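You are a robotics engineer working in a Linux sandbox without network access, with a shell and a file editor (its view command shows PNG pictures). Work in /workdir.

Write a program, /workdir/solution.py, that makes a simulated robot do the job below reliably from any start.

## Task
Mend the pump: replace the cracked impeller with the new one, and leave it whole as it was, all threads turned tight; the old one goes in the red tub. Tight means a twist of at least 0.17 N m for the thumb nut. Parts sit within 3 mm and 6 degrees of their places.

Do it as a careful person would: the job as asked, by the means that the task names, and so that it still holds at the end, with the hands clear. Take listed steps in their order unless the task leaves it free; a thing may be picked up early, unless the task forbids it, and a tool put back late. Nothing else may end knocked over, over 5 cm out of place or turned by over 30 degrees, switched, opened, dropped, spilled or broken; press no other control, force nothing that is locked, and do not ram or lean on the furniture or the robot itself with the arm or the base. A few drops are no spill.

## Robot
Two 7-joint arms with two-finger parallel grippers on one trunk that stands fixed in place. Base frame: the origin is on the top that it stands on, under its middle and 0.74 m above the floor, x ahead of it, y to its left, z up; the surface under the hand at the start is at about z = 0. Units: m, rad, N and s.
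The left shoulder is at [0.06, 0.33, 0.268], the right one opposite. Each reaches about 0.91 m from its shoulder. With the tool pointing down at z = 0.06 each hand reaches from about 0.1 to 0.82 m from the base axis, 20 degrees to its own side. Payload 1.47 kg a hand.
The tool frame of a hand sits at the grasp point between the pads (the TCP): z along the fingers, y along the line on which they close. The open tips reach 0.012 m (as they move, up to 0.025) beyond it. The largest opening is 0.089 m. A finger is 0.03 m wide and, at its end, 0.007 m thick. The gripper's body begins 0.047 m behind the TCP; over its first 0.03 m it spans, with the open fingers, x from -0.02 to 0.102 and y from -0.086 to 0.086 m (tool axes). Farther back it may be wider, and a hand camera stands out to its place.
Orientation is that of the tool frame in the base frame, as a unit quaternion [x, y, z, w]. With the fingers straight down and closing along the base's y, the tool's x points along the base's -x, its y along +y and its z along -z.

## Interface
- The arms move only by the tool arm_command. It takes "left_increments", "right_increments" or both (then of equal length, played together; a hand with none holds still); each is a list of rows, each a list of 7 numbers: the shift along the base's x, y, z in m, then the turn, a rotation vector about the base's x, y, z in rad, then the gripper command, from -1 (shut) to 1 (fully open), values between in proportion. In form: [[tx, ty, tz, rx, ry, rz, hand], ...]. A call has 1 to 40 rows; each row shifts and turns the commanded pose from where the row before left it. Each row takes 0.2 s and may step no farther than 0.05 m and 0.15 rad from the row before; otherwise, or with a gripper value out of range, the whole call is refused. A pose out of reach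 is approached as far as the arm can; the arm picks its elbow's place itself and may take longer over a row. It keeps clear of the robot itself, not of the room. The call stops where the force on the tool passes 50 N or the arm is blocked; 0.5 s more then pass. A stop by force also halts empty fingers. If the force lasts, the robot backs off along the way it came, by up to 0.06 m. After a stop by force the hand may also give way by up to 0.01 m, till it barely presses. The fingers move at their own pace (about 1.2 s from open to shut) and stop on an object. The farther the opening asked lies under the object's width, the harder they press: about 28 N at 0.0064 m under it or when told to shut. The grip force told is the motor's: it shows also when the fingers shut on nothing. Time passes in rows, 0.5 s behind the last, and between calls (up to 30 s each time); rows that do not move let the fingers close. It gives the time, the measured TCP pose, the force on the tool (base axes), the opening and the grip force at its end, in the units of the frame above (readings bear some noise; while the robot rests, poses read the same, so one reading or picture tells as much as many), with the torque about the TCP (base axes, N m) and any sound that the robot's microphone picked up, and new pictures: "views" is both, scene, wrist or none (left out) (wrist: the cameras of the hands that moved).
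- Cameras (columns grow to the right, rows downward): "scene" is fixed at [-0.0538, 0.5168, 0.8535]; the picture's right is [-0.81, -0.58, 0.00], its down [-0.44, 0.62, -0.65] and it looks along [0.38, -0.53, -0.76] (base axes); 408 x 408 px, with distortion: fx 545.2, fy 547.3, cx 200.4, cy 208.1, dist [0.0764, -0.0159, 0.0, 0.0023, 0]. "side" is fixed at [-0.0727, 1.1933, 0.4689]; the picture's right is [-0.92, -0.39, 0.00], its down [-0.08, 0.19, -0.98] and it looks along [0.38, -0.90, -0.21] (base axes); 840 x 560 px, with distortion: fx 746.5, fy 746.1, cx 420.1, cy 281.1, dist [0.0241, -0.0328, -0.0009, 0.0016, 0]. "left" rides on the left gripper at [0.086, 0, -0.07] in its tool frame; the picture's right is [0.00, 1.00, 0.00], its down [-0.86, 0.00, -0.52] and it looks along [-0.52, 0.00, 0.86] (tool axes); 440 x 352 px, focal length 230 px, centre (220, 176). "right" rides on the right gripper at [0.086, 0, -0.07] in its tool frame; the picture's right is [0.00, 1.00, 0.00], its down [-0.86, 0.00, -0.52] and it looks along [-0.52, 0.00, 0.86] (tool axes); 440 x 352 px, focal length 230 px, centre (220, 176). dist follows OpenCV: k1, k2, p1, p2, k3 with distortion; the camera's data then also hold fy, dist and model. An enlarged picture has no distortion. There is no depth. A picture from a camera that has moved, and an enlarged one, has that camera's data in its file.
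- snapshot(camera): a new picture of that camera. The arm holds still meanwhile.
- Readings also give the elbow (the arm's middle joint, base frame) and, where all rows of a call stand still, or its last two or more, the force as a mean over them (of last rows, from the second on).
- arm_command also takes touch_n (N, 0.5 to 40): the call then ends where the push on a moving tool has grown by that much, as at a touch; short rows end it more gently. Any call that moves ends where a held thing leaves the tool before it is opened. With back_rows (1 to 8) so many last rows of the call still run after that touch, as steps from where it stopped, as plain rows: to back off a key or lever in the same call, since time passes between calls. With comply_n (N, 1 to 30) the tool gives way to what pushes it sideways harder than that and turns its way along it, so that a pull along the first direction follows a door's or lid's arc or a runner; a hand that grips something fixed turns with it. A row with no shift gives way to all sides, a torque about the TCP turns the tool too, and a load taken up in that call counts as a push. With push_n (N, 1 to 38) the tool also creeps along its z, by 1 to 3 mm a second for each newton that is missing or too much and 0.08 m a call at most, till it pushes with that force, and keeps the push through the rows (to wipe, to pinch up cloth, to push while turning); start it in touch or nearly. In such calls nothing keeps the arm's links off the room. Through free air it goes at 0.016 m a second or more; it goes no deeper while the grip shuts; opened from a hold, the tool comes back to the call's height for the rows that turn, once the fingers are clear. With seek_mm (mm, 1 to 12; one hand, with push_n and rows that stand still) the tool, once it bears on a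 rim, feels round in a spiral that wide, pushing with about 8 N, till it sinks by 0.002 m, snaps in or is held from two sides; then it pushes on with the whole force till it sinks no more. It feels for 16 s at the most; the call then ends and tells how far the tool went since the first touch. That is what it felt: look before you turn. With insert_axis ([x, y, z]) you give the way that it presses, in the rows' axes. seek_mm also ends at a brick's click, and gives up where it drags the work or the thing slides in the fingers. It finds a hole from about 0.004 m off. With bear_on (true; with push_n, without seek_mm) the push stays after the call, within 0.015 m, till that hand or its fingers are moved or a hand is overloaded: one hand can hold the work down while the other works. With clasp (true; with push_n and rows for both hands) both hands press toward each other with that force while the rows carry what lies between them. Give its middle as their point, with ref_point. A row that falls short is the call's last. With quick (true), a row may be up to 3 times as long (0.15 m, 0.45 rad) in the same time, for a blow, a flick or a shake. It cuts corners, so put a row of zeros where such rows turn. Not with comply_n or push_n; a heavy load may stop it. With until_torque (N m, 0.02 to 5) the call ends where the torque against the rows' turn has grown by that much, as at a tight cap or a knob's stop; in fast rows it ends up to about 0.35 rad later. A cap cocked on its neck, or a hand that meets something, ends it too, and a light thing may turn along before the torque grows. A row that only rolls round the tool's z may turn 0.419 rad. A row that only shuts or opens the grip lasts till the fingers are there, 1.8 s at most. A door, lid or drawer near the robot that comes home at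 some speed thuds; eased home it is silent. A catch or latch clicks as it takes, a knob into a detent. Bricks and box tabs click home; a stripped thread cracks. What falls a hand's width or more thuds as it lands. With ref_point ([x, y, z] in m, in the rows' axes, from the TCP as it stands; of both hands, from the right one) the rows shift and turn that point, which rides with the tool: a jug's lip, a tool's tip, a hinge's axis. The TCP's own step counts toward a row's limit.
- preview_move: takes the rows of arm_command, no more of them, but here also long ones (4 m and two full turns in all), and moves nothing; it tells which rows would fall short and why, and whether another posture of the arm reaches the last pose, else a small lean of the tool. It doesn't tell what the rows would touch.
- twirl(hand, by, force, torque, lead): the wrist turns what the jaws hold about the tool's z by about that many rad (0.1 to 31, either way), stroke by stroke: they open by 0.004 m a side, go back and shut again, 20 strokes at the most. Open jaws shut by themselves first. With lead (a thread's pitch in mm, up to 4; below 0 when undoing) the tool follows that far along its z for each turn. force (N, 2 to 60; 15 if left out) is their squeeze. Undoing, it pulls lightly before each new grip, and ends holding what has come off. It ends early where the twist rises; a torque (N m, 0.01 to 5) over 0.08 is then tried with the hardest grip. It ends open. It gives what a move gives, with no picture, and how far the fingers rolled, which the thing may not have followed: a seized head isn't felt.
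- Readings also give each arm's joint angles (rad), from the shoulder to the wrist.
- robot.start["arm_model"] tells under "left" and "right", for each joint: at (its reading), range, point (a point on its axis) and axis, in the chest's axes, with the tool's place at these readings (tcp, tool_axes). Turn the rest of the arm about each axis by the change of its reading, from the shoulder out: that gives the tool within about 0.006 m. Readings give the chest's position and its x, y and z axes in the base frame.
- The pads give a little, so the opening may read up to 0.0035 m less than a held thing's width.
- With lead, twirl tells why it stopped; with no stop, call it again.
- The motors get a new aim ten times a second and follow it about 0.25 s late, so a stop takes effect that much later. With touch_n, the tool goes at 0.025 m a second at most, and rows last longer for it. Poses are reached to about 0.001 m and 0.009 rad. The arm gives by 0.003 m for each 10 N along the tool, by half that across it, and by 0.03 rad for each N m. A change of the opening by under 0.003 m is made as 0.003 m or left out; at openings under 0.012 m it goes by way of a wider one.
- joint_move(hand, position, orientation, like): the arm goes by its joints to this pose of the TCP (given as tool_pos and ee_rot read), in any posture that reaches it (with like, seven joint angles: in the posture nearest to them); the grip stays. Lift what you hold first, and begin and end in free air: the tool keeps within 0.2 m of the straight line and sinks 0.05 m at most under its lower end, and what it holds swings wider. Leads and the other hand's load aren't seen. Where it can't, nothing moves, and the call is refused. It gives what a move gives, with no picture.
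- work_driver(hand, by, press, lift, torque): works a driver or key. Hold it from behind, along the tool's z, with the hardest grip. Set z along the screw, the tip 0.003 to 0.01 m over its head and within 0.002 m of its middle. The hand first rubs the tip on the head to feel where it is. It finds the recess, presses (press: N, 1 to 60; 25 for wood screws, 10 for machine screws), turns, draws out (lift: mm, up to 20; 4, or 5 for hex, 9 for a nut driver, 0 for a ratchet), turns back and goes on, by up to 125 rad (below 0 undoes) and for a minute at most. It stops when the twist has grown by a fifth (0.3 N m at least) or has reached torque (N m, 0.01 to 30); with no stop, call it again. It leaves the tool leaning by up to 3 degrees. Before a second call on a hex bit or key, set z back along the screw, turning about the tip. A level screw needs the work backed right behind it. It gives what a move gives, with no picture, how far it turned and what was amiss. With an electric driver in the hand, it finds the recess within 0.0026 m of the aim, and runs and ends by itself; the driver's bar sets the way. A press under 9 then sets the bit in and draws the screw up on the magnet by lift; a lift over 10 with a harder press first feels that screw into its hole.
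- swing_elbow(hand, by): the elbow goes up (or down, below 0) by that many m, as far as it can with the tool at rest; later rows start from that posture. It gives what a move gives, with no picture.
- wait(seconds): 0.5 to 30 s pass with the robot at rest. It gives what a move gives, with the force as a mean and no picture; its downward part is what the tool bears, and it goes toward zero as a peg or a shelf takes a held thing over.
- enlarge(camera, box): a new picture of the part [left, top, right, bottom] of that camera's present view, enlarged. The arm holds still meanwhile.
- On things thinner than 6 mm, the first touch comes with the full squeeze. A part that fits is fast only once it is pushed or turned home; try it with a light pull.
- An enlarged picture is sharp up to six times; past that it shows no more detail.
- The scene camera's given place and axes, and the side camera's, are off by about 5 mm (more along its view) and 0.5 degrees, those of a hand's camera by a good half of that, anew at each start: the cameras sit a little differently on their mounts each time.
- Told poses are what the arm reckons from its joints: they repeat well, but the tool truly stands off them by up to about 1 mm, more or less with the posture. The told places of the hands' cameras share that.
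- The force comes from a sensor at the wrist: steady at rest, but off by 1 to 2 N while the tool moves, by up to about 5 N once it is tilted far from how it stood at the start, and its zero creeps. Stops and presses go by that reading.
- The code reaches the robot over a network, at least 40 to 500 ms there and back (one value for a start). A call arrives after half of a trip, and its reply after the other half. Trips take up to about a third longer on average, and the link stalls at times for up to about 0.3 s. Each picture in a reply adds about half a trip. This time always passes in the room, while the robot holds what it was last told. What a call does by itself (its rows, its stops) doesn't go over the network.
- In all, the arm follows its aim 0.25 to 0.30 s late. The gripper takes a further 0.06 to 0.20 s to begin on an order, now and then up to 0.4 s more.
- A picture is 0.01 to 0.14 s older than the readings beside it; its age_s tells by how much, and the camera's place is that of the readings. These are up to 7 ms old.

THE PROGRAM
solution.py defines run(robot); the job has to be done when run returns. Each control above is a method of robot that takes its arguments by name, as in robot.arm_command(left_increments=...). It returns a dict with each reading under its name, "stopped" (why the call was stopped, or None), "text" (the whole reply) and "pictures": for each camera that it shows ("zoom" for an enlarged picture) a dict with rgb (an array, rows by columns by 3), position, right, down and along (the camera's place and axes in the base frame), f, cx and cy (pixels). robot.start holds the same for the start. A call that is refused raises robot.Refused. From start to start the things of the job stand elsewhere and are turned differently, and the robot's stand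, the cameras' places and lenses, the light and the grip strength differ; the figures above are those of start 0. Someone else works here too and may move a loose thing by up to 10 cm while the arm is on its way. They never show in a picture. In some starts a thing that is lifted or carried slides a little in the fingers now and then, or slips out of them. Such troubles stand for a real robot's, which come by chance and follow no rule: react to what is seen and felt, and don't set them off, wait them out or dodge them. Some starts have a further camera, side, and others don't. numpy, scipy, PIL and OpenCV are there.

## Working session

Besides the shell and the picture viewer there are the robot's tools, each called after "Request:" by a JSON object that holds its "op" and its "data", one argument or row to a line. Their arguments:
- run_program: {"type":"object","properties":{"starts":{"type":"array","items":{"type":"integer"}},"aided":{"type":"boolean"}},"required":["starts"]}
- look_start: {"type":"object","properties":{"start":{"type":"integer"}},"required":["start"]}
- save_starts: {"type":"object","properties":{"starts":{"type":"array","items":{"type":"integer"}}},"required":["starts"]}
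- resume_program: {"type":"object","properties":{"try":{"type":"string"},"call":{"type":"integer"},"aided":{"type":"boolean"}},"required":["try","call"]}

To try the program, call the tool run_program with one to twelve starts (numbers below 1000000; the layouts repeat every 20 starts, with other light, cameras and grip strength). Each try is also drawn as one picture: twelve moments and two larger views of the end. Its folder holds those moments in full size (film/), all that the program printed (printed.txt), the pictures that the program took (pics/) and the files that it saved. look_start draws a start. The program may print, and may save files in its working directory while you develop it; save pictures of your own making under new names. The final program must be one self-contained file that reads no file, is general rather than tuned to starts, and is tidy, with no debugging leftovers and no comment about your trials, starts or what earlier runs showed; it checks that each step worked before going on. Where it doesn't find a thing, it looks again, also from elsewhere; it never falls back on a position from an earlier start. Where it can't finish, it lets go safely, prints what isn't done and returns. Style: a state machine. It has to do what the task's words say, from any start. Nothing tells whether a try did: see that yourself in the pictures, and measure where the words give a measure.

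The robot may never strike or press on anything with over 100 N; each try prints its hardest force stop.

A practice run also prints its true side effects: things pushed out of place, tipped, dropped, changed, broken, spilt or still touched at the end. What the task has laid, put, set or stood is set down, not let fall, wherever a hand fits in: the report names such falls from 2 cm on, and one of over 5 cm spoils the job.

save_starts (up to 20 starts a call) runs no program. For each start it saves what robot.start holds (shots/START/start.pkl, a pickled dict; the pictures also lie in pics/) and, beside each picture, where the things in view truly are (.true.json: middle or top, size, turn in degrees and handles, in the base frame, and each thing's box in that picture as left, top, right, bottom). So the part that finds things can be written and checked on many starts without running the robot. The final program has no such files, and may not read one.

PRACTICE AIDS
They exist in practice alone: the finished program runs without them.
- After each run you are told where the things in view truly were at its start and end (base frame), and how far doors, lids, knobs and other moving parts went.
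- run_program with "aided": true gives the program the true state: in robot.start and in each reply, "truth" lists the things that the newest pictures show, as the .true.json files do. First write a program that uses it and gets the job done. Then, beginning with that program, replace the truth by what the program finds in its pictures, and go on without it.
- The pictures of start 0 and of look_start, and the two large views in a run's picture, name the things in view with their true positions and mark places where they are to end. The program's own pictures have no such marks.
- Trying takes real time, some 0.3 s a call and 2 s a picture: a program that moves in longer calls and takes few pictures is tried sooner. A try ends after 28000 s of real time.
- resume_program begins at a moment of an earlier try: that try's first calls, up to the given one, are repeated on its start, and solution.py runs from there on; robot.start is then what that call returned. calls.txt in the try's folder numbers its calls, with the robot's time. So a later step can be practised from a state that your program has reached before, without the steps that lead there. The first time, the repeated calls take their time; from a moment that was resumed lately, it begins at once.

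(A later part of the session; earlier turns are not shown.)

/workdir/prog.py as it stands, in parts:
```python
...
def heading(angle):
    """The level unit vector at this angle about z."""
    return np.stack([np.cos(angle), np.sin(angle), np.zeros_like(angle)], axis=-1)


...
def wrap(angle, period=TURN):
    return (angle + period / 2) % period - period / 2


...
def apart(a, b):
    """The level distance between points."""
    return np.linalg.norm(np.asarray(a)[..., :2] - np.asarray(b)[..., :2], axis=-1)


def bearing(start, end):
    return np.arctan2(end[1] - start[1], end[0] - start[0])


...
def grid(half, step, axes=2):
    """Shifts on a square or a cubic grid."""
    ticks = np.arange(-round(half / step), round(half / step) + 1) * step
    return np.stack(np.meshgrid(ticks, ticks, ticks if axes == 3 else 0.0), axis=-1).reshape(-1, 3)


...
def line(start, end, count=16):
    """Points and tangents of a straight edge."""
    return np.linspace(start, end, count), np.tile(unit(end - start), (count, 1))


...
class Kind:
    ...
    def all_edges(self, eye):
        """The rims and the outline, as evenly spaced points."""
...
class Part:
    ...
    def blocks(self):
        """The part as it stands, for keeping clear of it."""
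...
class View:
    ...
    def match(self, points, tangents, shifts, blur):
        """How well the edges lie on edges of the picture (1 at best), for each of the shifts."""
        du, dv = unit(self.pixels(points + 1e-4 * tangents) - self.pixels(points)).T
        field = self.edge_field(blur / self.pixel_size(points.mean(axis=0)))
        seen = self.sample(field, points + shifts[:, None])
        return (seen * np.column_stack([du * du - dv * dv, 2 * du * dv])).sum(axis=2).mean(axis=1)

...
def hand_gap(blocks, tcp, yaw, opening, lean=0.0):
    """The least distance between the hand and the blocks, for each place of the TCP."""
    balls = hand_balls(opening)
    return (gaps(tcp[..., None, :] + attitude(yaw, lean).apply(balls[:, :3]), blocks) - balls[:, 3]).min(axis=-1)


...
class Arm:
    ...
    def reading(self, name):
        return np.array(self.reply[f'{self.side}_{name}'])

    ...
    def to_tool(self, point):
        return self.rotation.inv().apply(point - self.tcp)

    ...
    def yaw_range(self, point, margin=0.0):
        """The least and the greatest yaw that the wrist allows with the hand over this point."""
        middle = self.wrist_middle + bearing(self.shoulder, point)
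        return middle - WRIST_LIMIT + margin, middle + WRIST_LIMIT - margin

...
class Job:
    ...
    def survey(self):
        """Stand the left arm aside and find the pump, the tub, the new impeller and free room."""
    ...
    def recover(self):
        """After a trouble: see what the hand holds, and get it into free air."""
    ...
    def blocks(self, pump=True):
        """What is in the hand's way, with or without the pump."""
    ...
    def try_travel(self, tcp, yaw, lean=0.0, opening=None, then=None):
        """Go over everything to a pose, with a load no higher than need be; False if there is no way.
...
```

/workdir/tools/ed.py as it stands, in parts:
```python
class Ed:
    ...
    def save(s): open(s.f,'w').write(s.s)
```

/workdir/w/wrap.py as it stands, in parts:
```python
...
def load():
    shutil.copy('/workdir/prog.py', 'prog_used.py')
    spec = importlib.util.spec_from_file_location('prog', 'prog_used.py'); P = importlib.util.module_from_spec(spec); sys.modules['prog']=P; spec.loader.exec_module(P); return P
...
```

```bash
cd /workdir && sed -n 1320,1705p prog.py
```

```text
        blocks = self.blocks(pump=False)
        least, most = self.arm.yaw_range(tcp, margin=0.15)
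        yaws = [yaw for yaw in exact + np.arange(-12, 13) * kind.period if least < yaw < most]
        wish = exact if part is self.cover else part.seat_yaw
        return max(yaws, key=lambda yaw: min(hand_gap(blocks, tcp, yaw, kind.opening), 0.01)
                   - 0.001 * abs(wrap(yaw - wish)))

    def turn_in_hand(self):
        return turn_of(self.arm.rotation * self.arm.hold.rotation)

    def roll_range(self, tcp, opening):
        """The ends of the widest range of yaws through which the hand can roll here."""
        blocks = self.blocks(pump=False)
        yaws = np.linspace(*self.arm.yaw_range(tcp), 60)
        runs = itertools.groupby(yaws, lambda yaw: hand_gap(blocks, tcp, yaw, opening) > CLEARANCE)
        widest = max((list(run) for free, run in runs if free), key=len, default=[0.0])
        if widest[-1] - widest[0] < 0.8:
            raise Hopeless('there is no room to turn the hand')
        return widest[0], widest[-1]

    def free_spots(self, hold):
        """Places of the TCP and yaws for setting the held part down, the nearest roomy ones first."""
        arm, cells, blocks = self.arm, self.bench.cells, self.blocks()
        room = self.bench.room(blocks) - hold.part.kind.radius
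        fits = ((room > 0.025) & self.handy(cells, arm) & self.handy(cells, self.right)
                & (apart(cells, self.bench.pump) > 0.16)
                & (apart(cells, arm.shoulder) > 0.26 + 0.2 * np.sin(hold.lean)))
        cost = apart(cells, arm.tcp) - 4 * np.minimum(room, 0.09 if hold.makeshift else 0.055)
        balls = self.balls(hold.width)
        standing = (balls[:, 3] - attitude(0.0, hold.lean).apply(balls[:, :3])[:, 2]).max()
        for spot in cells[fits][cost[fits].argsort()][::11]:
            tcp = at_height(spot, standing)
            outward = bearing(arm.shoulder, spot) + np.pi * (hold.lean > 0)
            yaw = self.best_yaw(tcp, hold.width + 0.016, outward if abs(hold.lean) > 0.3 else arm.yaw, hold.lean)
            if hand_gap(blocks, tcp, yaw, hold.width + 0.016, hold.lean) > 0.018:
                yield tcp, yaw

    def balls(self, opening):
        """Balls that cover the hand and what it holds."""
        hold = self.arm.hold
        if hold is None:
            return hand_balls(opening)
        return np.vstack([hand_balls(hold.width), np.pad(hold.cloud, [(0, 0), (0, 1)])])

    # ---- moving

    def call_on(self, arm):
        """Stand the other arm aside, and bring this one into its working posture."""
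        if self.arm.aim[2] < 0.3 or arm is self.left:
            self.stand_clear()
        if arm is self.right:
            self.left.take_posture(0.50, [0.9, -1.0, -0.7, 1.9, -0.6, 2.0, -2.9])
        self.arm = arm
        arm.take_posture(0.0, [0.9, -0.1, 0.0, 1.6, 0.0, 1.6, -2.2])

    def try_travel(self, tcp, yaw, lean=0.0, opening=None, then=None):
        """Go over everything to a pose, with a load no higher than need be; False if there is no way.

        With `then`, the hand must be able to go on to that place.
        """
        arm, goal = self.arm, np.r_[tcp, yaw, lean]
        blocks = [found for found in self.blocks() if found not in self.bench.robot_blocks[2:]]
        balls = self.balls(max(arm.opening, opening or 0.0))
        first, last = np.r_[arm.aim[:4], 0.0], np.r_[tcp, yaw, 0.0]
        detours = [[], [np.r_[first[:3], yaw, 0.0]], [np.r_[tcp, first[3], 0.0]],
                   [np.r_[OPEN_SPACE, first[3], 0.0], np.r_[OPEN_SPACE, yaw, 0.0]]]
        low, high = sorted([first[2], last[2]])
        for lowest in [low] if arm.hold else [high, low]:
            routes = [over_blocks(blocks, balls, [arm.aim, first, *detour, last, goal], lowest)
                      for detour in detours]
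            for route in sorted(routes, key=lambda poses: max(*np.array(poses)[:, 2], FREE_HEIGHT) // 0.02):
                onward = [] if then is None else [np.r_[then, yaw, lean]]
                if np.array(route)[:, 2].max() < 0.6 and arm.reaches(route + onward):
                    for index, pose in enumerate(route):
                        arm.move(pose[:3], *pose[3:], opening=opening if index or len(route) == 1 else None,
                                 step=0.02 if arm.hold else 0.04)
                    return True
        return False

    def travel(self, tcp, yaw, opening=None):
        if not self.try_travel(tcp, yaw, opening=opening):
            raise Trouble('the arm finds no way to its next place')

    def stand_clear(self):
        spot = np.array([0.36, 0.28 * self.arm.outward, 0.38])
        self.travel(spot, self.best_yaw(spot, FULL_OPENING, 0.0))

    def come_to_grip(self, part, arm=None):
        """Bring a hand before the best grip on a fallen part that it can reach; None if there is none."""
        grips = plan_grips(part.kind, part.place, part.lie, self.blocks())
        grips.sort(key=lambda grip: grip.cost + sum((attitude(grip.yaw, grip.lean) * miss.inv()).magnitude() < 0.3
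                                                    for miss in part.misses))
        if grips and arm:
            self.call_on(arm)
        least, most = self.arm.yaw_range(part.place)
        for grip in grips[:60]:
            yaw = (least + most) / 2 + wrap(grip.yaw - (least + most) / 2)
            before = grip.tcp - attitude(yaw, grip.lean).apply(HOVER * UP)
            if least < yaw < most and self.try_travel(before, yaw, grip.lean, grip.opening, then=grip.tcp):
                return grip
        return None

    def reach_round(self, part, yaw, search, least=GOOD_FIT):
        """Bring the open fingers down round an upright part, measuring it on the way."""
        arm, kind = self.arm, part.kind
        grip_height = kind.tcp_above * UP
        self.travel(part.place + grip_height + HOVER * UP, yaw, kind.opening)
        if self.measure(part, search) < least:
            raise Trouble(f'the {part.name} is not seen where it should be')
        arm.settle(part.place + grip_height + HOVER * UP, tolerance=0.6 * MM)
        if arm.feel_down(part.place[2] + kind.tcp_above, step=5 * MM):
            raise Trouble(f'a finger met something at the {part.name}')
        if self.measure(part, 3 * MM, turn=False) < GOOD_FIT:
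            raise Trouble(f'the {part.name} is not between the fingers')
        arm.settle(part.place + grip_height)

    def go_round(self, part):
        """Bring the open fingers round a part in the pump, turned as when its seat was measured."""
        arm, kind = self.arm, part.kind
        tcp = part.place + kind.tcp_above * UP
        if apart(arm.tcp, tcp) > 2 * MM:
            self.travel(tcp + 0.03 * UP, part.seat_yaw, kind.opening)
        if arm.feel_down(tcp[2], step=5 * MM):
            raise Trouble(f'a finger met something at the {part.name}')

    def reach_round_seated(self, part):
        """Reach round a part in the pump, and keep what is measured there as its seat."""
        whole = np.array_equal(part.place, part.seat)
        self.reach_round(part, self.seat_yaw(part), search=4 * MM)
        if whole:
            part.seat, part.seat_turn, part.seat_yaw = part.place, part.turn, self.arm.yaw

    def grasp(self, part):
        self.arm.move(opening=0.0, rest=1)
        self.check_grip(part)
        if self.measure(part, 3 * MM, turn=False) < GOOD_FIT:
            raise Trouble(f'the {part.name} does not sit right in the fingers')
        self.take_hold(part, part.place, spin(part.turn))

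    def check_grip(self, part, width=None):
        if abs(self.arm.reading('opening') - (width or part.kind.width)) > 4 * MM:
            raise Trouble(f'the fingers did not close on the {part.name}')

    def take_hold(self, part, place, rotation, set_lean=None):
        arm = self.arm
        arm.hold = Hold(part, arm.to_tool(place), arm.rotation.inv() * rotation,
                        float(arm.reading('opening')), set_lean)
        part.where, part.lie, part.misses = Where.HELD, None, []

    def take_anew(self, part, reason):
        print(f'The {part.name} {reason}; taking it anew.')
        self.count_trouble()
        return State.SET_ASIDE

    def free_from_plate(self):
        """The inlet plate may cling to the cover: keep it just over its seat until it lets go."""
        arm = self.arm
        z = arm.aim[2]
        for _ in range(40):
            arm.move_to_height(z + 4.5 * MM, step=5 * MM)
            if self.plate_is_seated():
                arm.move_to_height(z + 14 * MM, step=5 * MM)
                if self.plate_is_seated():
                    return
                arm.move_to_height(z + 4.5 * MM, step=5 * MM)
            arm.rest(20)
        raise Trouble('the inlet plate clings to the cover')

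    def draw_off(self, part):
        """Draw the held part straight up off the pump."""
        kind = part.kind
        self.arm.move_to_height(kind.entry + kind.tcp_above + 6 * MM, step=4 * MM)
        return State.CHOOSE

    def lower(self, z):
        """Lower the held part until it stands; False if it does so with the TCP well over this height."""
        arm = self.arm
        if not arm.feel_down(z + 0.012, step=5 * MM):
            arm.feel_down(z - 0.035, force=3)
        early = arm.tcp[2] - z
        if early > 0.014:
            arm.hold.place -= arm.rotation.inv().apply(early * UP)
        return early <= 0.014

    def let_go(self, where):
        arm, hold, part = self.arm, self.arm.hold, self.arm.hold.part
        floor = TUB_FLOOR if where is Where.IN_TUB else 0.0
        part.place = at_height(arm.from_tool(hold.place), floor + part.kind.height)
        part.where, part.turn, arm.hold = where, self.turn_in_hand(), None
        arm.move(opening=min(hold.width + 0.016, FULL_OPENING), rest=3 if hold.makeshift else 0)
        arm.move_to_height(arm.aim[2] + HOVER, step=0.015)

    def weigh(self):
        """The upward force read with the hand at rest."""
        return self.arm.reading('force')[2]

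    def twist(self, nut, torque):
        """Turn a nut on in small steps, by 1 rad at most, until it bears this torque; the torque reached."""
        arm = self.arm
        self.go_round(nut)
        arm.settle(nut.place + NUT.tcp_above * UP, tolerance=0.6 * MM)
        slack, last = arm.reading('wrist_torque')[2], arm.aim[3] - 1.0
        arm.move(opening=0.0, rest=1)
        self.check_grip(nut)
        twists, step = [0.0], 0.04
        while twists[-1] < torque and arm.aim[3] > last:
            if len(twists) > 5 and LEAST_TORQUE < twists[-1] < twists[-5] + 0.015:
                break
            arm.move(yaw=arm.aim[3] - step)
            twists.append(arm.reading('wrist_torque')[2] - slack)
            stiffness = max((twists[-1] - twists[-2]) / step, 0.8)
            step = np.clip((torque + 0.02 - twists[-1]) / stiffness, 0.025, 0.1)
        arm.move_to_height(arm.aim[2] + 0.03, opening=NUT.opening, step=0.015)
        return max(twists)

    # ---- looking

    def look_from(self, tcp, yaw):
        """A picture from this place or, if that is out of reach, from the nearest handy one."""
        opening = None if self.arm.hold else FULL_OPENING
        if not self.try_travel(tcp, self.best_yaw(tcp, FULL_OPENING, yaw), opening=opening):
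            cells = self.bench.cells[self.handy(self.bench.cells, self.arm)]
            near = at_height(cells[apart(cells, tcp).argmin()], tcp[2])
            self.travel(near, self.best_yaw(near, FULL_OPENING, bearing(near, tcp)), opening)
        return self.arm.snapshot()

    def views_round(self, point, height=0.25):
        """Pictures from over a point, and then from all round the table."""
        yield self.look_from(at_height(point, height), self.best_yaw(at_height(point, 0.1), 0.05, self.arm.yaw))
        yield self.look_from(at_height(point, 0.33), self.arm.yaw + np.pi)
        for x, y, yaw in SURVEY_POSES:
            yield self.look_from(np.array([x, y, SURVEY_HEIGHT]), yaw)

    def views_of(self, point, half):
        """Up to three enlarged pictures of a point, from directions as far apart as can be."""
        arm, blocks = self.arm, self.blocks()
        cells = self.bench.cells[::8, ::8][self.handy(self.bench.cells[::8, ::8], arm, slack=0.03)]
        options = []
        for cell, rise in itertools.product(cells[apart(cells, point).argsort()[:40]], (0.0, 0.1)):
            tcp = at_height(cell, max(point[2] + 0.14, FREE_HEIGHT) + rise)
            for yaw in np.linspace(*arm.yaw_range(tcp, margin=0.3), 20):
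                ray = point - tcp - attitude(yaw).apply(arm.lens_place)
                right, down, ahead = arm.lens_axes @ attitude(yaw).inv().apply(unit(ray))
                if (abs(right) < 0.22 * ahead and -0.5 * ahead < down < 0.2 * ahead
                        and gaps(point - np.linspace(0.03, 0.8, 60)[:, None] * ray, blocks).min() > 2 * MM
                        and hand_gap(blocks, tcp, yaw, FULL_OPENING) > 0.02):
                    options.append((tcp, yaw, ray))
        views = []

        def merit(option):
            ray = option[2]
            spread = [np.linalg.norm(unit(ray) - unit(point - view.eye)) for view in views]
            return min([0.8, *spread]) - 2 * np.linalg.norm(ray) - 0.5 * abs(unit(ray)[2] + 0.85)

        for _ in range(min(len(options), 10)):
            options.sort(key=merit)
            tcp, yaw, _ = options.pop()
            if len(views) < 3 and self.try_travel(tcp, yaw, opening=FULL_OPENING):
                views.append(arm.close_up(point, half))
        return views

    def inspect(self, part, guess):
        """Find out from close by how a loose part lies; False if it is not near the guess."""
        kind = part.kind
        for _ in range(2):
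            views = self.views_of(guess, 0.04 + kind.radius)
            if len(views) < 2:
                return False
            aim, guess = guess, find_middle(views, [self.own_mask(view, part) for view in views], guess, kind.size)
            if np.linalg.norm(guess - aim) < 0.025:
                break
        place, lie, score = fit_lie(views, kind, guess)
        if score > FAIR_FIT:
            part.place, part.lie = place, lie
        return score > FAIR_FIT

    def note_tub(self, view):
        """Keep the tub's place if the picture shows all of it."""
        for middle, area, pixels in view.blobs(view.mask('red', self.table), TUB_RIM / 2)[:1]:
            rim = view.on_level(pixels, TUB_RIM * 0.65)[:, :2].astype(np.float32)
            (x, y), sides, degrees = cv2.minAreaRect(rim)
            whole = pixels.min() > 1 and np.all(pixels.max(axis=0) < np.array(view.rgb.shape[1::-1]) - 2)
            if whole and np.abs(np.sort(sides) - np.sort(TUB_SIZE) - 0.004).max() < 0.016:
                turn = np.radians(degrees + (90 if sides[0] < sides[1] else 0))
                self.bench.tub = np.array([x, y, 0.0]), turn
                return True
        return False

    def find_tub(self):
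        """Look for the tub until it is seen from close above, and return that picture."""
        for _ in range(3):
            view = next((view for view in self.views_round(self.bench.tub[0], 0.19) if self.note_tub(view)), None)
            if view is None:
                break
            if apart(self.arm.tcp, self.bench.tub[0]) < 0.06:
                return view
        raise Hopeless('the tub was not found')

    def check_tub(self):
        view = self.find_tub()
        brown = view.blobs(view.mask('brown', self.table), TUB_FLOOR + 0.01)
        if not any(area > 5e-4 and self.bench.in_tub(middle, 0.015) for middle, area, _ in brown):
            self.old.where = Where.ASTRAY
            raise Trouble('the cracked impeller is not seen in the tub')

    def own_mask(self, view, part):
        """Where the picture has the part's colour, other known parts of a like colour left out."""
        mask = view.mask(part.colour, self.table)
        for other in self.parts:
            known = other.where in (Where.SEATED, Where.ASIDE) and other.place is not None
            if known and other is not part and {other.colour, part.colour} in ({part.colour}, {'brass', 'brown'}):
                outline = view.pixels(other.place + other.kind.cloud * [1.2, 1.2, 1]).astype(np.int32)
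                cv2.fillConvexPoly(mask, cv2.convexHull(outline), 0)
        return mask

    def candidates(self, view, part):
        """The middles of what looks like this loose part in the picture, the likeliest first."""
        kind, found = part.kind, []
        for middle, area, _ in view.blobs(self.own_mask(view, part), 0.4 * kind.height):
            ray = np.linspace(view.eye, middle, 120)
            clear = np.cumprod(gaps(ray, self.bench.pump_blocks()) > 0).sum()
            middle = ray[max(clear - 3, 0)] if clear < len(ray) else middle
            share = area * (clear / len(ray)) ** 2 / (np.pi * kind.size ** 2)
            if (0.2 < share < 3 and gaps(ray[:clear], self.bench.tall_blocks()).min(initial=1.0) > 0
                    and -0.08 < middle[0] < 0.68 and abs(middle[1]) < 0.65 and apart(middle, view.eye) < 0.5):
                found.append((abs(share - 1) if part.place is None else apart(middle, part.place), middle))
        return [middle for _, middle in sorted(found, key=lambda candidate: candidate[0])]

    def note_standing(self, view, part):
        """Keep the place of the likeliest candidate for a part that stands on the table, if there is one."""
        for middle in self.candidates(view, part):
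            if middle[2] < part.kind.height and middle[0] > 0.03:
                part.place = at_height(middle, part.kind.height)
                return True
        return False

    def measure(self, part, search, turn=True):
        """Measure an upright part from close by; how well it fits there."""
        kind = part.kind
        with_marks = turn and kind.marks is not None
        view = self.arm.close_up(part.place - (0.015 * UP if with_marks else 0),
                                 search + (kind.radius if with_marks else kind.width / 2 + 6 * MM))
        place, score = view.fit_top(kind, part.place, search)
        if score > GOOD_FIT:
            part.place = place
            if with_marks:
                part.turn = view.fit_marks(kind, place, part.turn)[1]
        return score

    def measure_in_hand(self, part):
        """Measure how far the held part has slid down the fingers; False if it is not held well."""
        arm, hold, kind = self.arm, self.arm.hold, part.kind
        view = arm.close_up(arm.from_tool(hold.place), kind.width / 2 + 0.012)
        top = view.fit_on_axis(kind, arm.from_tool(hold.place), 8 * MM, 1.5 * MM)
        if top is None:
            return False
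        hold.place[2] = arm.to_tool(top)[2]
        return -3 * MM < hold.place[2] - kind.tcp_above < 7 * MM

    def measure_turn(self, part):
        place = self.arm.from_tool(self.arm.hold.place)
        view = self.arm.close_up(place - 0.03 * UP, 0.055)
        return view.fit_marks(part.kind, place, self.turn_in_hand())[1]

    def plate_is_seated(self):
        """With the cover raised a little: does the plate's pale rim show on the dark casing?"""
        facing = self.arm.yaw + np.pi
        arcs = np.array([circle(self.plate.seat - 18 * MM * UP, radius, facing - 0.7, facing + 0.7)[0]
                         for radius in np.array([32.6, 33.0, 33.4, 33.8, 34.2, 34.6, 36.5]) * MM])
        view = self.arm.close_up(arcs.mean(axis=(0, 1)), 0.025)
        red, _, blue = view.sample(view.rgb, arcs).transpose(2, 0, 1)
        pale = (red[:-1] > 1.7 * np.median(red[-1]) + 8) & (red[:-1] > 0.8 * blue[:-1])
        return pale.any(axis=0).mean() > 0.25

    def gauge(self, part):
        """With the fingers open round a part: how far over its seat it is; None if it is not there."""
        view = self.arm.close_up(part.place, part.kind.width / 2 + 9 * MM)
        top = view.fit_on_axis(part.kind, at_height(part.seat, part.place[2]), 4 * MM, 2.5 * MM)
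        if top is None:
            return None
        part.place = at_height(part.seat, top[2])
        return top[2] - part.seat[2]


def run(robot):
    Job(robot).run()
```

```bash
cd /workdir && python3 -c "
import pickle,numpy as np
np.set_printoptions(precision=3,suppress=True)
s=pickle.load(open('shots/0/start.pkl','rb'))
m=s['arm_model']['right']
for k,v in m.items(): print(k,np.array(v) if not isinstance(v,(str,dict)) else v)
"; cat w/wrap.py; cat tools/refit.py; cat tools/ed.py; cat tools/rec.sh
```

```text
at [ 0.781 -0.108 -0.039  1.877 -0.004  1.372 -2.396]
range [[-3.054  3.054]
 [-2.025  2.059]
 [-3.054  3.054]
 [-0.052  3.159]
 [-3.054  3.054]
 [-1.658  3.107]
 [-3.054  3.054]]
point [[ 0.06  -0.33   0.   ]
 [ 0.06  -0.33   0.   ]
 [ 0.038 -0.352  0.291]
 [ 0.076 -0.317  0.297]
 [ 0.335 -0.08   0.305]
 [ 0.335 -0.08   0.305]
 [ 0.391 -0.028  0.208]]
axis [[ 0.     0.     1.   ]
 [-0.704  0.71   0.   ]
 [-0.076 -0.076  0.994]
 [-0.676  0.736  0.004]
 [ 0.721  0.664 -0.197]
 [-0.677  0.736  0.   ]
 [ 0.     0.    -1.   ]]
slides [False False False False False False False]
tcp [ 0.391 -0.028  0.059]
tool_axes [[-1.     0.002 -0.   ]
 [ 0.002  1.     0.   ]
 [ 0.     0.    -1.   ]]
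"""Development harness: runs prog.py with a log of every call, state and fit."""
import sys, importlib.util, shutil, traceback, pickle, time
import numpy as np
np.set_printoptions(linewidth=200, suppress=True, precision=4)
CAP = 3500
def load():
    shutil.copy('/workdir/prog.py', 'prog_used.py')
    spec = importlib.util.spec_from_file_location('prog', 'prog_used.py'); P = importlib.util.module_from_spec(spec); sys.modules['prog']=P; spec.loader.exec_module(P); return P
class Spy:
    def __init__(s, robot, log): s._r = robot; s._log = log; s.start = robot.start; s.Refused = robot.Refused; s.n = 0; s.truth = []; s.clock = 0
    def __getattr__(s, name):
        def call(**kw):
            if s.n >= CAP: raise RuntimeError('call cap')
            r = getattr(s._r, name)(**kw); s.n += 1
            if 'truth' in r and r.get('pictures'):
                s.truth = [t for t in r['truth'] if 'centre' in t]
            if name == 'wait' and kw['seconds'] < 1: pass
            elif name == 'preview_move':
                if 'every row' not in r['text']: s._log(f"  #{s.n} preview {r['text'][:150]}")
            elif 'right_tool_pos' in r:
                s.clock = r['clock']; h = 'left' if 'left_increments' in kw or kw.get('hand') == 'left' else 'right'
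                rows = kw.get(h + '_increments', [])
                known = ('clock', 'left_', 'right_', 'chest', 'left joints allow', 'right joints allow')
                extra = ' | '.join(l for l in r['text'].split('\n') if not l.startswith(known))
                extra = extra.replace("the commanded pose now lies on the row's line, as far along as the tool got", '').replace('the force on the tool changed by as much as was asked', 'touch')
                d = np.sum(rows, 0)[:6] if rows else np.zeros(6)
                from scipy.spatial.transform import Rotation as R
                y = R.from_quat(r[h + '_ee_rot']).apply([0, 1, 0])
                s._log(f"  #{s.n} {h[0]} t={r['clock']:.0f} n={len(rows)} d={np.round(d[:3]*1e3,1).tolist()},{d[5]:.2f} p={r[h+'_tool_pos']} yaw={np.arctan2(-y[0],y[1]):.3f} F={r[h+'_force']} Tz={r[h+'_wrist_torque'][2]} o={r[h+'_opening']} gf={r[h+'_gripper_force']} j3={r[h+'_joint angles'][2]} j7={r[h+'_joint angles'][6]} {extra}")
            else:
                s._log(f"  #{s.n} {name} {kw.get('box','')}")
                if s.truth: s._log('     T ' + '; '.join(f"{t['name']} {t['centre']} y{t['yaw']:.0f} t{t['tilt']}" for t in s.truth if t['name'] != 'leaflet'))
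            return r
        return call
def pickler(P, spy):
    named = {n: getattr(P, n) for n in ('NUT', 'COVER', 'PLATE', 'IMPELLER')}; named['robot'] = spy
    class Pk(pickle.Pickler):
        def persistent_id(s, o): return next((n for n, v in named.items() if o is v), None)
    class Un(pickle.Unpickler):
        def persistent_load(s, n): return named[n]
    return Pk, Un
def run(robot, patch=None, resume=None):
    P = load(); f = open('log.txt', 'w', buffering=1)
    def log(*a): print(*a, file=f)
    spy = Spy(robot, log); said = []
    def say(*a):
        log('SAY', *a); t = ' '.join(map(str, a))
        if 'is tight' not in t and 'is mended' not in t and 'slipped out' not in t: said.append(f'{spy.n}:{t[:90]}')
    P.print = say
    def trace(cls, name, show):
        fn = getattr(cls, name, None)
        if fn is None: return
        def w(self, *a, **k):
            r = fn(self, *a, **k); show(self, a, r); return r
        setattr(cls, name, w)
    kn = lambda k: next(n for n in ('NUT', 'COVER', 'PLATE', 'IMPELLER') if getattr(P, n) is k)
    trace(P.View, 'fit_top', lambda s, a, r: log(f'     fit {kn(a[0])} {r[0]} d={np.round((r[0]-a[1])[:2]*1e3,1)} s={r[1]:.2f}'))
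    trace(P.View, 'fit_marks', lambda s, a, r: log(f'     marks {kn(a[0])} d={np.round((r[0]-a[1])[:2]*1e3,1)} turn={r[1]:.3f} was={a[2]:.3f} s={r[2]:.2f}'))
    trace(P.Job, 'measure_in_hand', lambda s, a, r: log(f'     inhand {a[0].name} {np.round(s.arm.hold.place*1e3,2)} {r}'))
    trace(P.Job, 'plate_is_seated', lambda s, a, r: log(f'     plate_is_seated {r}'))
    trace(P.Job, 'measure_pump', lambda s, a, r: log('     MOUNT', s.arm.mount.tolist(), s.bench.pump))
    for st in P.State:
        fn = getattr(P.Job, st.name.lower(), None)
        if fn and st.name != 'CHOOSE':
            def w(self, fn=fn, st=st):
                log(f'STATE {st.name} {self.part.name if self.part else ""} #{spy.n} t={spy.clock:.0f}'); return fn(self)
            setattr(P.Job, st.name.lower(), w)
    Pk, Un = pickler(P, spy); choose = P.Job.choose
    def ch(self):
        with open(f'job_{spy.n}.pkl', 'wb') as g: Pk(g).dump(self)
        return choose(self)
    P.Job.choose = ch
    trace(P.Job, 'gauge', lambda s, a, r: log(f'     gauge {a[0].name} {None if r is None else round(r*1e3,2)}'))
    trace(P.Job, 'twist', lambda s, a, r: log(f'     twist {a[0].name} {a[1]} -> {r:.2f}'))
    fit_lie = P.fit_lie
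    def fl(views, kind, middle):
        t0 = time.time(); place, lie, score = fit_lie(views, kind, middle)
        mid = place + lie.apply([0, 0, -kind.height / 2]); tilt = np.degrees(np.arccos(lie.apply([0, 0, 1.])[2]))
        near = min(spy.truth, key=lambda t: np.linalg.norm(np.array(t['centre']) - mid), default=None)
        tr = '' if near is None else f"truth {near['name']} err={np.round((mid - near['centre'])*1e3,1)} tilt={near['tilt']}"
        log(f'     LIE {kn(kind)} #{spy.n} n={len(views)} mid={mid.round(3)} vote={np.round((middle-place-lie.apply(kind.middle))*1e3)} tilt={tilt:.0f} s={score:.2f} {tr} {time.time()-t0:.0f}s')
        with open(f'lie_{spy.n}.pkl', 'wb') as g: pickle.dump(dict(kind=kn(kind), middle=middle, views=shots[-len(views):], place=place, lie=lie.as_quat(), score=score, near=near), g)
        return place, lie, score
    P.fit_lie = fl
    trace(P.Job, 'come_to_grip', lambda s, a, r: log(f'     GRIP {s.arm.side} #{spy.n} ' + ('None' if r is None else f'cost={r.cost:.2f} yaw={s.arm.aim[3]:.2f} lean={np.degrees(r.lean):.0f}>{np.degrees(r.set_lean):.0f} w={r.width*1e3:.0f} tcp={r.tcp.round(3)}')))
    shots = []
    view = P.Arm.view
    def vw(self, picture):
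        v = view(self, picture)
        if picture is not self.lens:
            shots.append(spy.n)
            with open(f'view_{spy.n}.pkl', 'wb') as g: pickle.dump(dict(rgb=picture['rgb'], f=picture['f'], cx=picture['cx'], cy=picture['cy'], eye=v.told_eye, axes=v.told_axes, mount=self.mount, truth=spy.truth, tcp=self.tcp, rot=self.rotation.as_quat()), g)
        return v
    P.Arm.view = vw
    if patch: patch(P, spy, log)
    try:
        if resume:
            job = Un(open(f'/workdir/runs/{resume[0]}/job_{resume[1]}.pkl', 'rb')).load(); spy.n = resume[1]; job.troubles = 0
            job.run(P.State.CHOOSE)
        else: P.run(spy)
    except Exception: log(traceback.format_exc()); said.append(traceback.format_exc()[-400:])
    seen = {}
    for t in said: seen.setdefault(t.split(':', 1)[-1], []).append(t.split(':')[0])
    print(' / '.join(f'{v[0]}{"x%d" % len(v) if len(v) > 1 else ""}:{k}' for k, v in seen.items() if 'Not done' not in k)[-160:])


def drops(chance, per_part=2, kinds=None, seed=None):
    """Harness only: open the fingers somewhere on a carry, to practise the recovery."""
    def patch(P, spy, log):
        rng = np.random.default_rng(seed); P.TROUBLES_ALLOWED = 70
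        play = P.Arm.play; st = dict(hold=None, left=None, count={})
        def pl(self, rows, guard):
            h = self.hold
            if h is not st['hold']:
                st['hold'], st['left'] = h, None
                if h and not h.makeshift and st['count'].get(h.part.name, 0) < per_part and rng.random() < chance and (kinds is None or any(k in h.part.name for k in kinds)):
                    st['left'] = rng.uniform(0.0, 0.16)
            if h and st['left'] is not None and not guard and rows:
                run = np.cumsum(np.linalg.norm(np.array(rows)[:, :2], axis=1) * (self.aim[2] > 0.12))
                if run[-1] > st['left']:
                    k = int(np.searchsorted(run, st['left'])); st['left'] = None
                    st['count'][h.part.name] = st['count'].get(h.part.name, 0) + 1
                    rows = rows + [[0.0] * 6] * 6; wide = 2 * min(h.width + 0.012, .089) / .089 - 1
                    allrows = [[*map(float, r), wide if k <= i < k + 3 else -1.0] for i, r in enumerate(rows)]
                    log(f'     DROP {h.part.name} #{spy.n} at {(self.aim[:3] + np.array(rows)[:k+1, :3].sum(axis=0)).round(3)}')
                    for first in range(0, len(allrows), 40):
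                        self.reply = self.robot.arm_command(**{f'{self.side}_increments': allrows[first:first + 40]})
                        if self.reply['stopped']: return self.reply['stopped']
                    return None
                st['left'] -= run[-1]
            return play(self, rows, guard)
        P.Arm.play = pl
    return patch
"""refit.py runprefix... : refit all saved inspections"""
import sys,glob,re,os; sys.path[:0]=['/workdir','/workdir/tools']
import numpy as np, prog as P, lie as L
for pre in sys.argv[1:]:
  for f in sorted(glob.glob(f'/workdir/runs/{pre}*/lie_*.pkl'),key=lambda f:(f.split('/')[-2],int(re.search(r'lie_(\d+)',f).group(1)))):
    run=f.split('/')[-2]; n=int(re.search(r'lie_(\d+)',f).group(1)); d,vs=L.load(run,n); k=getattr(P,d['kind'])
    place,lie,s=P.fit_lie(vs,k,d['middle']); mid=place+lie.apply([0,0,-k.height/2]); t=d['near']
    print(run[:3]+run[9:],n,d['kind'][:3],f"s={s:.2f} was {d['score']:.2f} tilt={np.degrees(np.arccos(lie.apply([0,0,1.])[2])):.0f}/{t['tilt']} {t['name'][-8:]}",np.round((mid-t['centre'])*1e3).astype(int),'vote',np.round((d['middle']-place-lie.apply(k.middle))*1e3).astype(int))
class Ed:
    def __init__(s,f='/workdir/prog.py'): s.f=f; s.s=open(f).read()
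    def rep(s,a,b):
        assert s.s.count(a)==1,(s.s.count(a),a); s.s=s.s.replace(a,b)
    def between(s,a,b,new):
        assert s.s.count(a)==1,(s.s.count(a),a)
        i=s.s.index(a); j=s.s.index(b,i+1); s.s=s.s[:i]+new+s.s[j:]
    def method(s,name,new):
        import re
        m=re.search(r'    def %s\(self.*?(?=\n    def |\n    @|\n    # ----|\n\n\S)'%name,s.s,re.S); assert m,name
        s.s=s.s[:m.start()]+new.rstrip('\n')+('\n' if m.group(0).endswith('\n') else '')+s.s[m.end():]
    def save(s): open(s.f,'w').write(s.s)
#!/bin/bash
# rec.sh run... : the recovery story of runs
for r in "$@"; do echo "== $r"; grep -hE "DROP|LIE|GRIP|SAY|Error" /workdir/runs/$r/log.txt | grep -v "is tight\|slipped out" | sed 's/^ *//; s/thumb //; s/0\./\./g; s/  */ /g; s/\[ /[/g' | cut -c1-${W:-150}; done
```

```bash
cd /workdir && cat > solution.py <<'EOF'
import sys; sys.path.insert(0,'/workdir')
import numpy as np, prog as P
from scipy.spatial.transform import Rotation as R
def fk(m,q,chest):
    pts=np.array(m['point'],float); ax=np.array(m['axis'],float); pts=np.vstack([pts,m['tcp']])
    for i in range(7):
        r=R.from_rotvec(ax[i]*(q[i]-m['at'][i])); pts[i+1:]=pts[i]+r.apply(pts[i+1:]-pts[i]); 
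        if i<6: ax[i+1:]=r.apply(ax[i+1:])
    return pts+chest
def run(robot):
    job=P.Job(robot); job.survey(); arm=job.arm; m=robot.start['arm_model']['right']
    for spot in [(0.33,-0.24),(0.42,-0.10)]:
        tcp=np.array([*spot,0.14]); out=P.bearing(arm.shoulder,tcp); line=[]
        for k in range(-4,4):
            lo,hi=arm.yaw_range(tcp); mid=(lo+hi)/2
            yaw=mid+P.wrap(out+np.pi+k*np.pi/4-mid); lean=np.radians(70)
            if not lo<yaw<hi or P.hand_gap(job.blocks(),tcp,yaw,0.04,lean)<0.04: line.append(f'{k*45}:skip'); continue
            try:
                if not job.try_travel(tcp,yaw,lean,then=tcp-0.1*P.UP): line.append(f'{k*45}:no'); continue
            except P.Trouble as t: line.append(f'{k*45}:{str(t)[:30]}'); job.recover(); continue
            q=arm.reading('joint angles'); p=fk(m,q,np.array(robot.start['chest position']))
            line.append(f"{k*45}:w{(arm.to_tool(p[4])*1e3).round().astype(int).tolist()} dz={(p[4,2]-p[7,2])*1e3:.0f} e={p[3,2]:.2f} j3={q[2]:.1f} j5={q[4]:.1f} j6={q[5]:.1f}")
        print(spot,round(float(P.apart(tcp,arm.shoulder)),2)); print('\n'.join(line))
EOF
```

```text
(no output)
```

Request:
{"op": "run_program", "data": {
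  "starts": [23],
  "aided": true
}}

```text
start 23: the program ran to its end; ended at 70 s after 36 calls; force stops 0; side effects: none; picture: runs/041_start23/film.png
truly, at the start (base frame, m): new impeller middle [0.241, -0.086, 0.018], turned -134.0 degrees; inlet plate middle [0.274, 0.05, 0.097], turned -90.0 degrees; pump cover middle [0.287, 0.05, 0.116], turned -90.0 degrees; thumb nut middle [0.326, 0.05, 0.11], turned -90.0 degrees; thumb nut middle [0.248, 0.095, 0.11], turned -90.0 degrees; thumb nut middle [0.248, 0.005, 0.11], turned -90.0 degrees; cracked impeller middle [0.274, 0.05, 0.088], turned -90.0 degrees; red tub top [0.334, -0.331, 0.004], turned -92.0 degrees; leaflet middle [0.533, 0.062, 0.133], turned -75.0 degrees; red tub middle [0.334, -0.331, 0.018], turned -92.0 degrees
truly, at the end (base frame, m): new impeller middle [0.241, -0.086, 0.018], turned -134.0 degrees; inlet plate middle [0.274, 0.05, 0.097], turned -90.0 degrees; pump cover middle [0.287, 0.05, 0.116], turned -90.0 degrees; thumb nut middle [0.326, 0.05, 0.11], turned -90.0 degrees; thumb nut middle [0.248, 0.095, 0.11], turned -90.0 degrees; thumb nut middle [0.248, 0.005, 0.11], turned -90.0 degrees; cracked impeller middle [0.274, 0.05, 0.088], turned -90.0 degrees; leaflet middle [0.533, 0.062, 0.133], turned -75.0 degrees; red tub middle [0.334, -0.331, 0.018], turned -92.0 degrees
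(0.33, -0.24) 0.28
-180:skip
-135:skip
-90:w[36, 67, -247] dz=117 e=0.43 j3=1.7 j5=-0.1 j6=1.1
-45:w[65, 39, -247] dz=145 e=0.55 j3=0.7 j5=-1.2 j6=1.0
0:skip
45:w[-17, -74, -247] dz=68 e=0.29 j3=-2.0 j5=-0.8 j6=0.6
90:skip
135:w[32, -69, -247] dz=114 e=0.35 j3=-1.8 j5=-0.2 j6=1.8
(0.42, -0.1) 0.43
-180:skip
-135:skip
-90:skip
-45:w[68, 35, -247] dz=147 e=0.56 j3=-0.3 j5=-1.7 j6=1.1
0:skip
45:w[-2, -76, -247] dz=83 e=0.35 j3=-1.8 j5=-0.1 j6=0.0
90:skip
135:skip
```

```bash
cd /workdir && cat tools/lie.py; python3 tools/lie.py 040_start1 275 >/dev/null; cp /tmp/m.png /tmp/m1.png; python3 tools/lie.py 040_start4 224 > /dev/null; python3 -c "
from PIL import Image
a=Image.open('/tmp/m1.png');b=Image.open('/tmp/m.png');print(a.size,b.size)
c=Image.new('RGB',(max(a.width,b.width),a.height+b.height));c.paste(a,(0,0));c.paste(b,(0,a.height));c.save('/tmp/m.png')"; W=170 tools/rec.sh 040_start1 040_start4 | head -40
```

```text
"""lie.py run n [run n ...] : refit and draw the inspections"""
import sys,pickle,time; sys.path[:0]=['/workdir','/workdir/tools']
import numpy as np, cv2, prog as P, vw
from scipy.spatial.transform import Rotation as R
def load(run,n):
    d=pickle.load(open(f'/workdir/runs/{run}/lie_{n}.pkl','rb')); return d,[vw.view(run,k) for k in d['views']]
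def pic(v,kind,place,lie,W=256):
    S=W/v.rgb.shape[1]; im=cv2.resize(v.rgb.astype(np.uint8),None,fx=S,fy=S,interpolation=cv2.INTER_AREA)
    vw.draw(im,v,place+lie.apply(kind.all_edges(lie.inv().apply(v.eye-place))[0]),S); return cv2.resize(im,(W,int(W*.8)))
if __name__=='__main__':
    ims=[]
    for a in sys.argv[1:]:
        if 'start' in a: run=a; continue
        d,vs=load(run,int(a)); row=[pic(v,getattr(P,d['kind']),d['place'],R.from_quat(d['lie']),212) for v in vs]
        ims+=row+[0*row[0]]*(3-len(row))
    vw.sheet(ims,6)
(1272, 169) (1272, 169)
== 040_start1
DROP nut 2 #123 at [.258 .1 .143]
LIE NUT #145 n=3 mid=[.015 .149 .012] vote=[-. -2. -1.] tilt=90 s=.55 truth nut err=[-.4 1.2 .2] tilt=90 3s
GRIP right #149 cost=.25 yaw=.52 lean=-10>70 w=25 tcp=[.008 .145 .032]
SAY SET_ASIDE: something is in the way under the nut 2
LIE NUT #206 n=3 mid=[.475 -.27 .009] vote=[-. -1. -3.] tilt=178 s=.60 truth nut err=[.8 .3 .2] tilt=180 3s
GRIP right #210 cost=1.88 yaw=-2.30 lean=-10>70 w=25 tcp=[.479 -.265 .029]
SAY SET_ASIDE: something is in the way under the nut 2
SAY RECOVER: the arm was stopped: stopped in row 2 (right hand): the arm was blocked (forearm on something outside); the commanded pose is now the measured one
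SAY RECOVER: the arm was stopped: stopped in row 2 (right hand): the arm was blocked; the commanded pose is now the measured one
SAY RECOVER: the arm was stopped: stopped in row 2 (right hand): the arm was blocked; the commanded pose is now the measured one
SAY RECOVER: the arm was stopped: stopped in row 2 (right hand): the arm was blocked (forearm on something outside); the commanded pose is now the measured one
SAY RECOVER: the arm was stopped: stopped in row 2 (right hand): the arm was blocked; the commanded pose is now the measured one
LIE NUT #275 n=3 mid=[.508 -.408 .015] vote=[3. -1. -5.] tilt=147 s=.31 truth nut err=[1.2 .4 3.5] tilt=53 3s
SAY Not finished: the nut 2 was not found.
SAY Not done: the nut 1 is on the table.
SAY Not done: the nut 2 is astray.
SAY Not done: the nut 3 is not known to be tight.
SAY Not done: the cracked impeller is in the pump.
SAY Not done: the new impeller is on the table.
== 040_start4
DROP nut 2 #109 at [.218 .117 .18 ]
LIE NUT #131 n=3 mid=[.174 .156 .009] vote=[-1. -1. 8.] tilt=3 s=.67 truth nut err=[-. -.1 -.1] tilt=0 3s
DROP nut 3 #164 at [.156 .004 .18 ]
LIE NUT #186 n=3 mid=[.354 -.007 .012] vote=[. -4. -1.] tilt=91 s=.51 truth nut err=[-.4 -.2 -.2] tilt=90 3s
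GRIP right #189 cost=2.05 yaw=.41 lean=0>0 w=18 tcp=[.354 -.007 .03 ]
LIE NUT #224 n=3 mid=[.333 -.201 .013] vote=[-4. -. 1.] tilt=167 s=.33 truth nut err=[2.5 -1.4 1.1] tilt=90 3s
GRIP right #227 cost=1.66 yaw=-1.52 lean=0>70 w=25 tcp=[.332 -.198 .031]
SAY RETRIEVE: the fingers did not close on the nut 3
LIE NUT #251 n=3 mid=[.333 -.2 .011] vote=[1. -. -.] tilt=86 s=.49 truth nut err=[1. -.8 -.6] tilt=90 3s
GRIP right #255 cost=.20 yaw=-3.06 lean=-10>70 w=25 tcp=[.341 -.199 .032]
SAY Not finished: there is no room on the table for the nut 3.
SAY Not done: the nut 1 is on the table.
SAY Not done: the nut 2 is on the table.
SAY Not done: the nut 3 is astray.
SAY Not done: the cracked impeller is in the pump.
SAY Not done: the new impeller is on the table.
```

View /tmp/m.png

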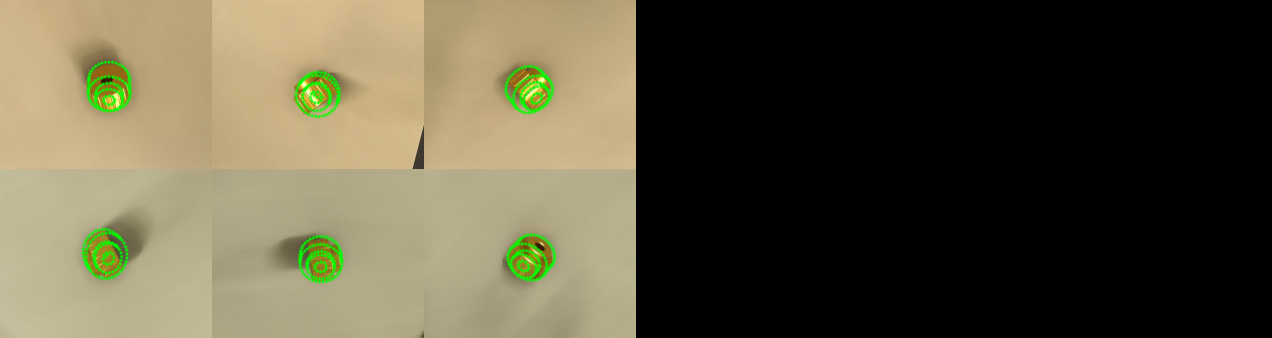

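```bash
cd /workdir && cat > tools/brute.py <<'EOF'
import sys,pickle,time; sys.path[:0]=['/workdir','/workdir/tools']
import numpy as np, prog as P, lie as L
from scipy.spatial.transform import Rotation as R
for run,n in [('040_start1',275),('040_start4',224),('040_start4',251)]:
    d,vs=L.load(run,n); k=P.NUT; t=d['near']; c=np.array(t['centre']); print(run,n,t['tilt'],c,[ (np.array(min(pickle.load(open(f'runs/{run}/view_{v}.pkl','rb'))['truth'],key=lambda u:np.linalg.norm(np.array(u['centre'])-c))['centre'])-c).round(4).tolist() for v in d['views']])
    for blur in (0.6e-3,1.25e-3):
        best=[]
        for az in np.radians(np.arange(0,360,4)):
            ax=np.sin(np.radians(t['tilt']))*P.heading(az)+np.cos(np.radians(t['tilt']))*P.UP
            rot=R.align_vectors([ax],[P.UP])[0]; place=c+ax*k.height/2; sh=P.grid(2e-3,.5e-3,axes=3); g=0;cn=0;per=[]
            for v in vs:
                p,tt=k.all_edges(rot.inv().apply(v.eye-place)); m=v.match(place+rot.apply(p),rot.apply(tt),sh,blur); g=g+len(p)*m; cn+=len(p); per.append(m.max().round(2))
            best.append((round(g.max()/cn,2),round(np.degrees(az)),cn,per,(sh[g.argmax()]*1e3).round(1).tolist()))
        print('  ',blur,max(best))
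EOF
python3 tools/brute.py
```

```text
040_start1 275 53 [ 0.507 -0.408  0.012] [[0.0, 0.0, 0.0], [0.0, 0.0, 0.0], [0.0, 0.0, 0.0]]
   0.0006 (np.float64(0.44), 320, 215, [np.float64(0.65), np.float64(0.5), np.float64(0.45)], [0.0, 0.5, 1.0])
   0.00125 (np.float64(0.46), 320, 215, [np.float64(0.69), np.float64(0.39), np.float64(0.37)], [0.0, 0.0, 1.0])
040_start4 224 90 [ 0.33  -0.2    0.012] [[0.0, 0.0, 0.0], [0.0, 0.0, 0.0], [0.0, 0.0, 0.0]]
   0.0006 (np.float64(0.49), 340, 245, [np.float64(0.48), np.float64(0.49), np.float64(0.53)], [0.5, -0.5, 1.0])
   0.00125 (np.float64(0.45), 336, 245, [np.float64(0.48), np.float64(0.46), np.float64(0.47)], [0.5, -1.0, 1.5])
040_start4 251 90 [ 0.332 -0.199  0.012] [[0.0, 0.0, 0.0], [0.0, 0.0, 0.0], [0.0, 0.0, 0.0]]
   0.0006 (np.float64(0.47), 4, 292, [np.float64(0.55), np.float64(0.53), np.float64(0.44)], [0.5, -1.0, -1.0])
   0.00125 (np.float64(0.44), 8, 290, [np.float64(0.45), np.float64(0.5), np.float64(0.4)], [0.5, -1.0, -1.0])
```

```bash
cd /workdir && sed -i "s|    with mp.Pool|    import pickle; fs=[f for f in fs if pickle.load(open(f,'rb'))['near']]\n    with mp.Pool|" tools/refit2.py && time python3 tools/refit2.py t0.15 t0.25 t0.15,knurl t0.25,knurl 2>&1 | sed 's/np.float64//g'
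```

```text
t0.15 right 31 / 33 min {'NUT': (0.49), 'COV': (0.36), 'PLA': (0.55), 'IMP': (0.5)} absent [(0.13), (0.19), (0.23)]
   wrong [('0401:275', 'NUT', (0.31), 147, 53), ('0404:224', 'NUT', (0.33), 167, 90)]
t0.25 right 32 / 33 min {'NUT': (0.37), 'COV': (0.37), 'PLA': (0.55), 'IMP': (0.5)} absent [(0.13), (0.19), (0.24)]
   wrong [('0404:251', 'NUT', (0.44), 90, 90)]
t0.15,knurl right 33 / 33 min {'NUT': (0.41), 'COV': (0.36), 'PLA': (0.55), 'IMP': (0.5)} absent [(0.13), (0.19), (0.23)]
   wrong []
t0.25,knurl right 33 / 33 min {'NUT': (0.42), 'COV': (0.37), 'PLA': (0.55), 'IMP': (0.5)} absent [(0.13), (0.19), (0.24)]
   wrong []
real	4m6.759s
user	7m30.654s
sys	0m1.844s
```

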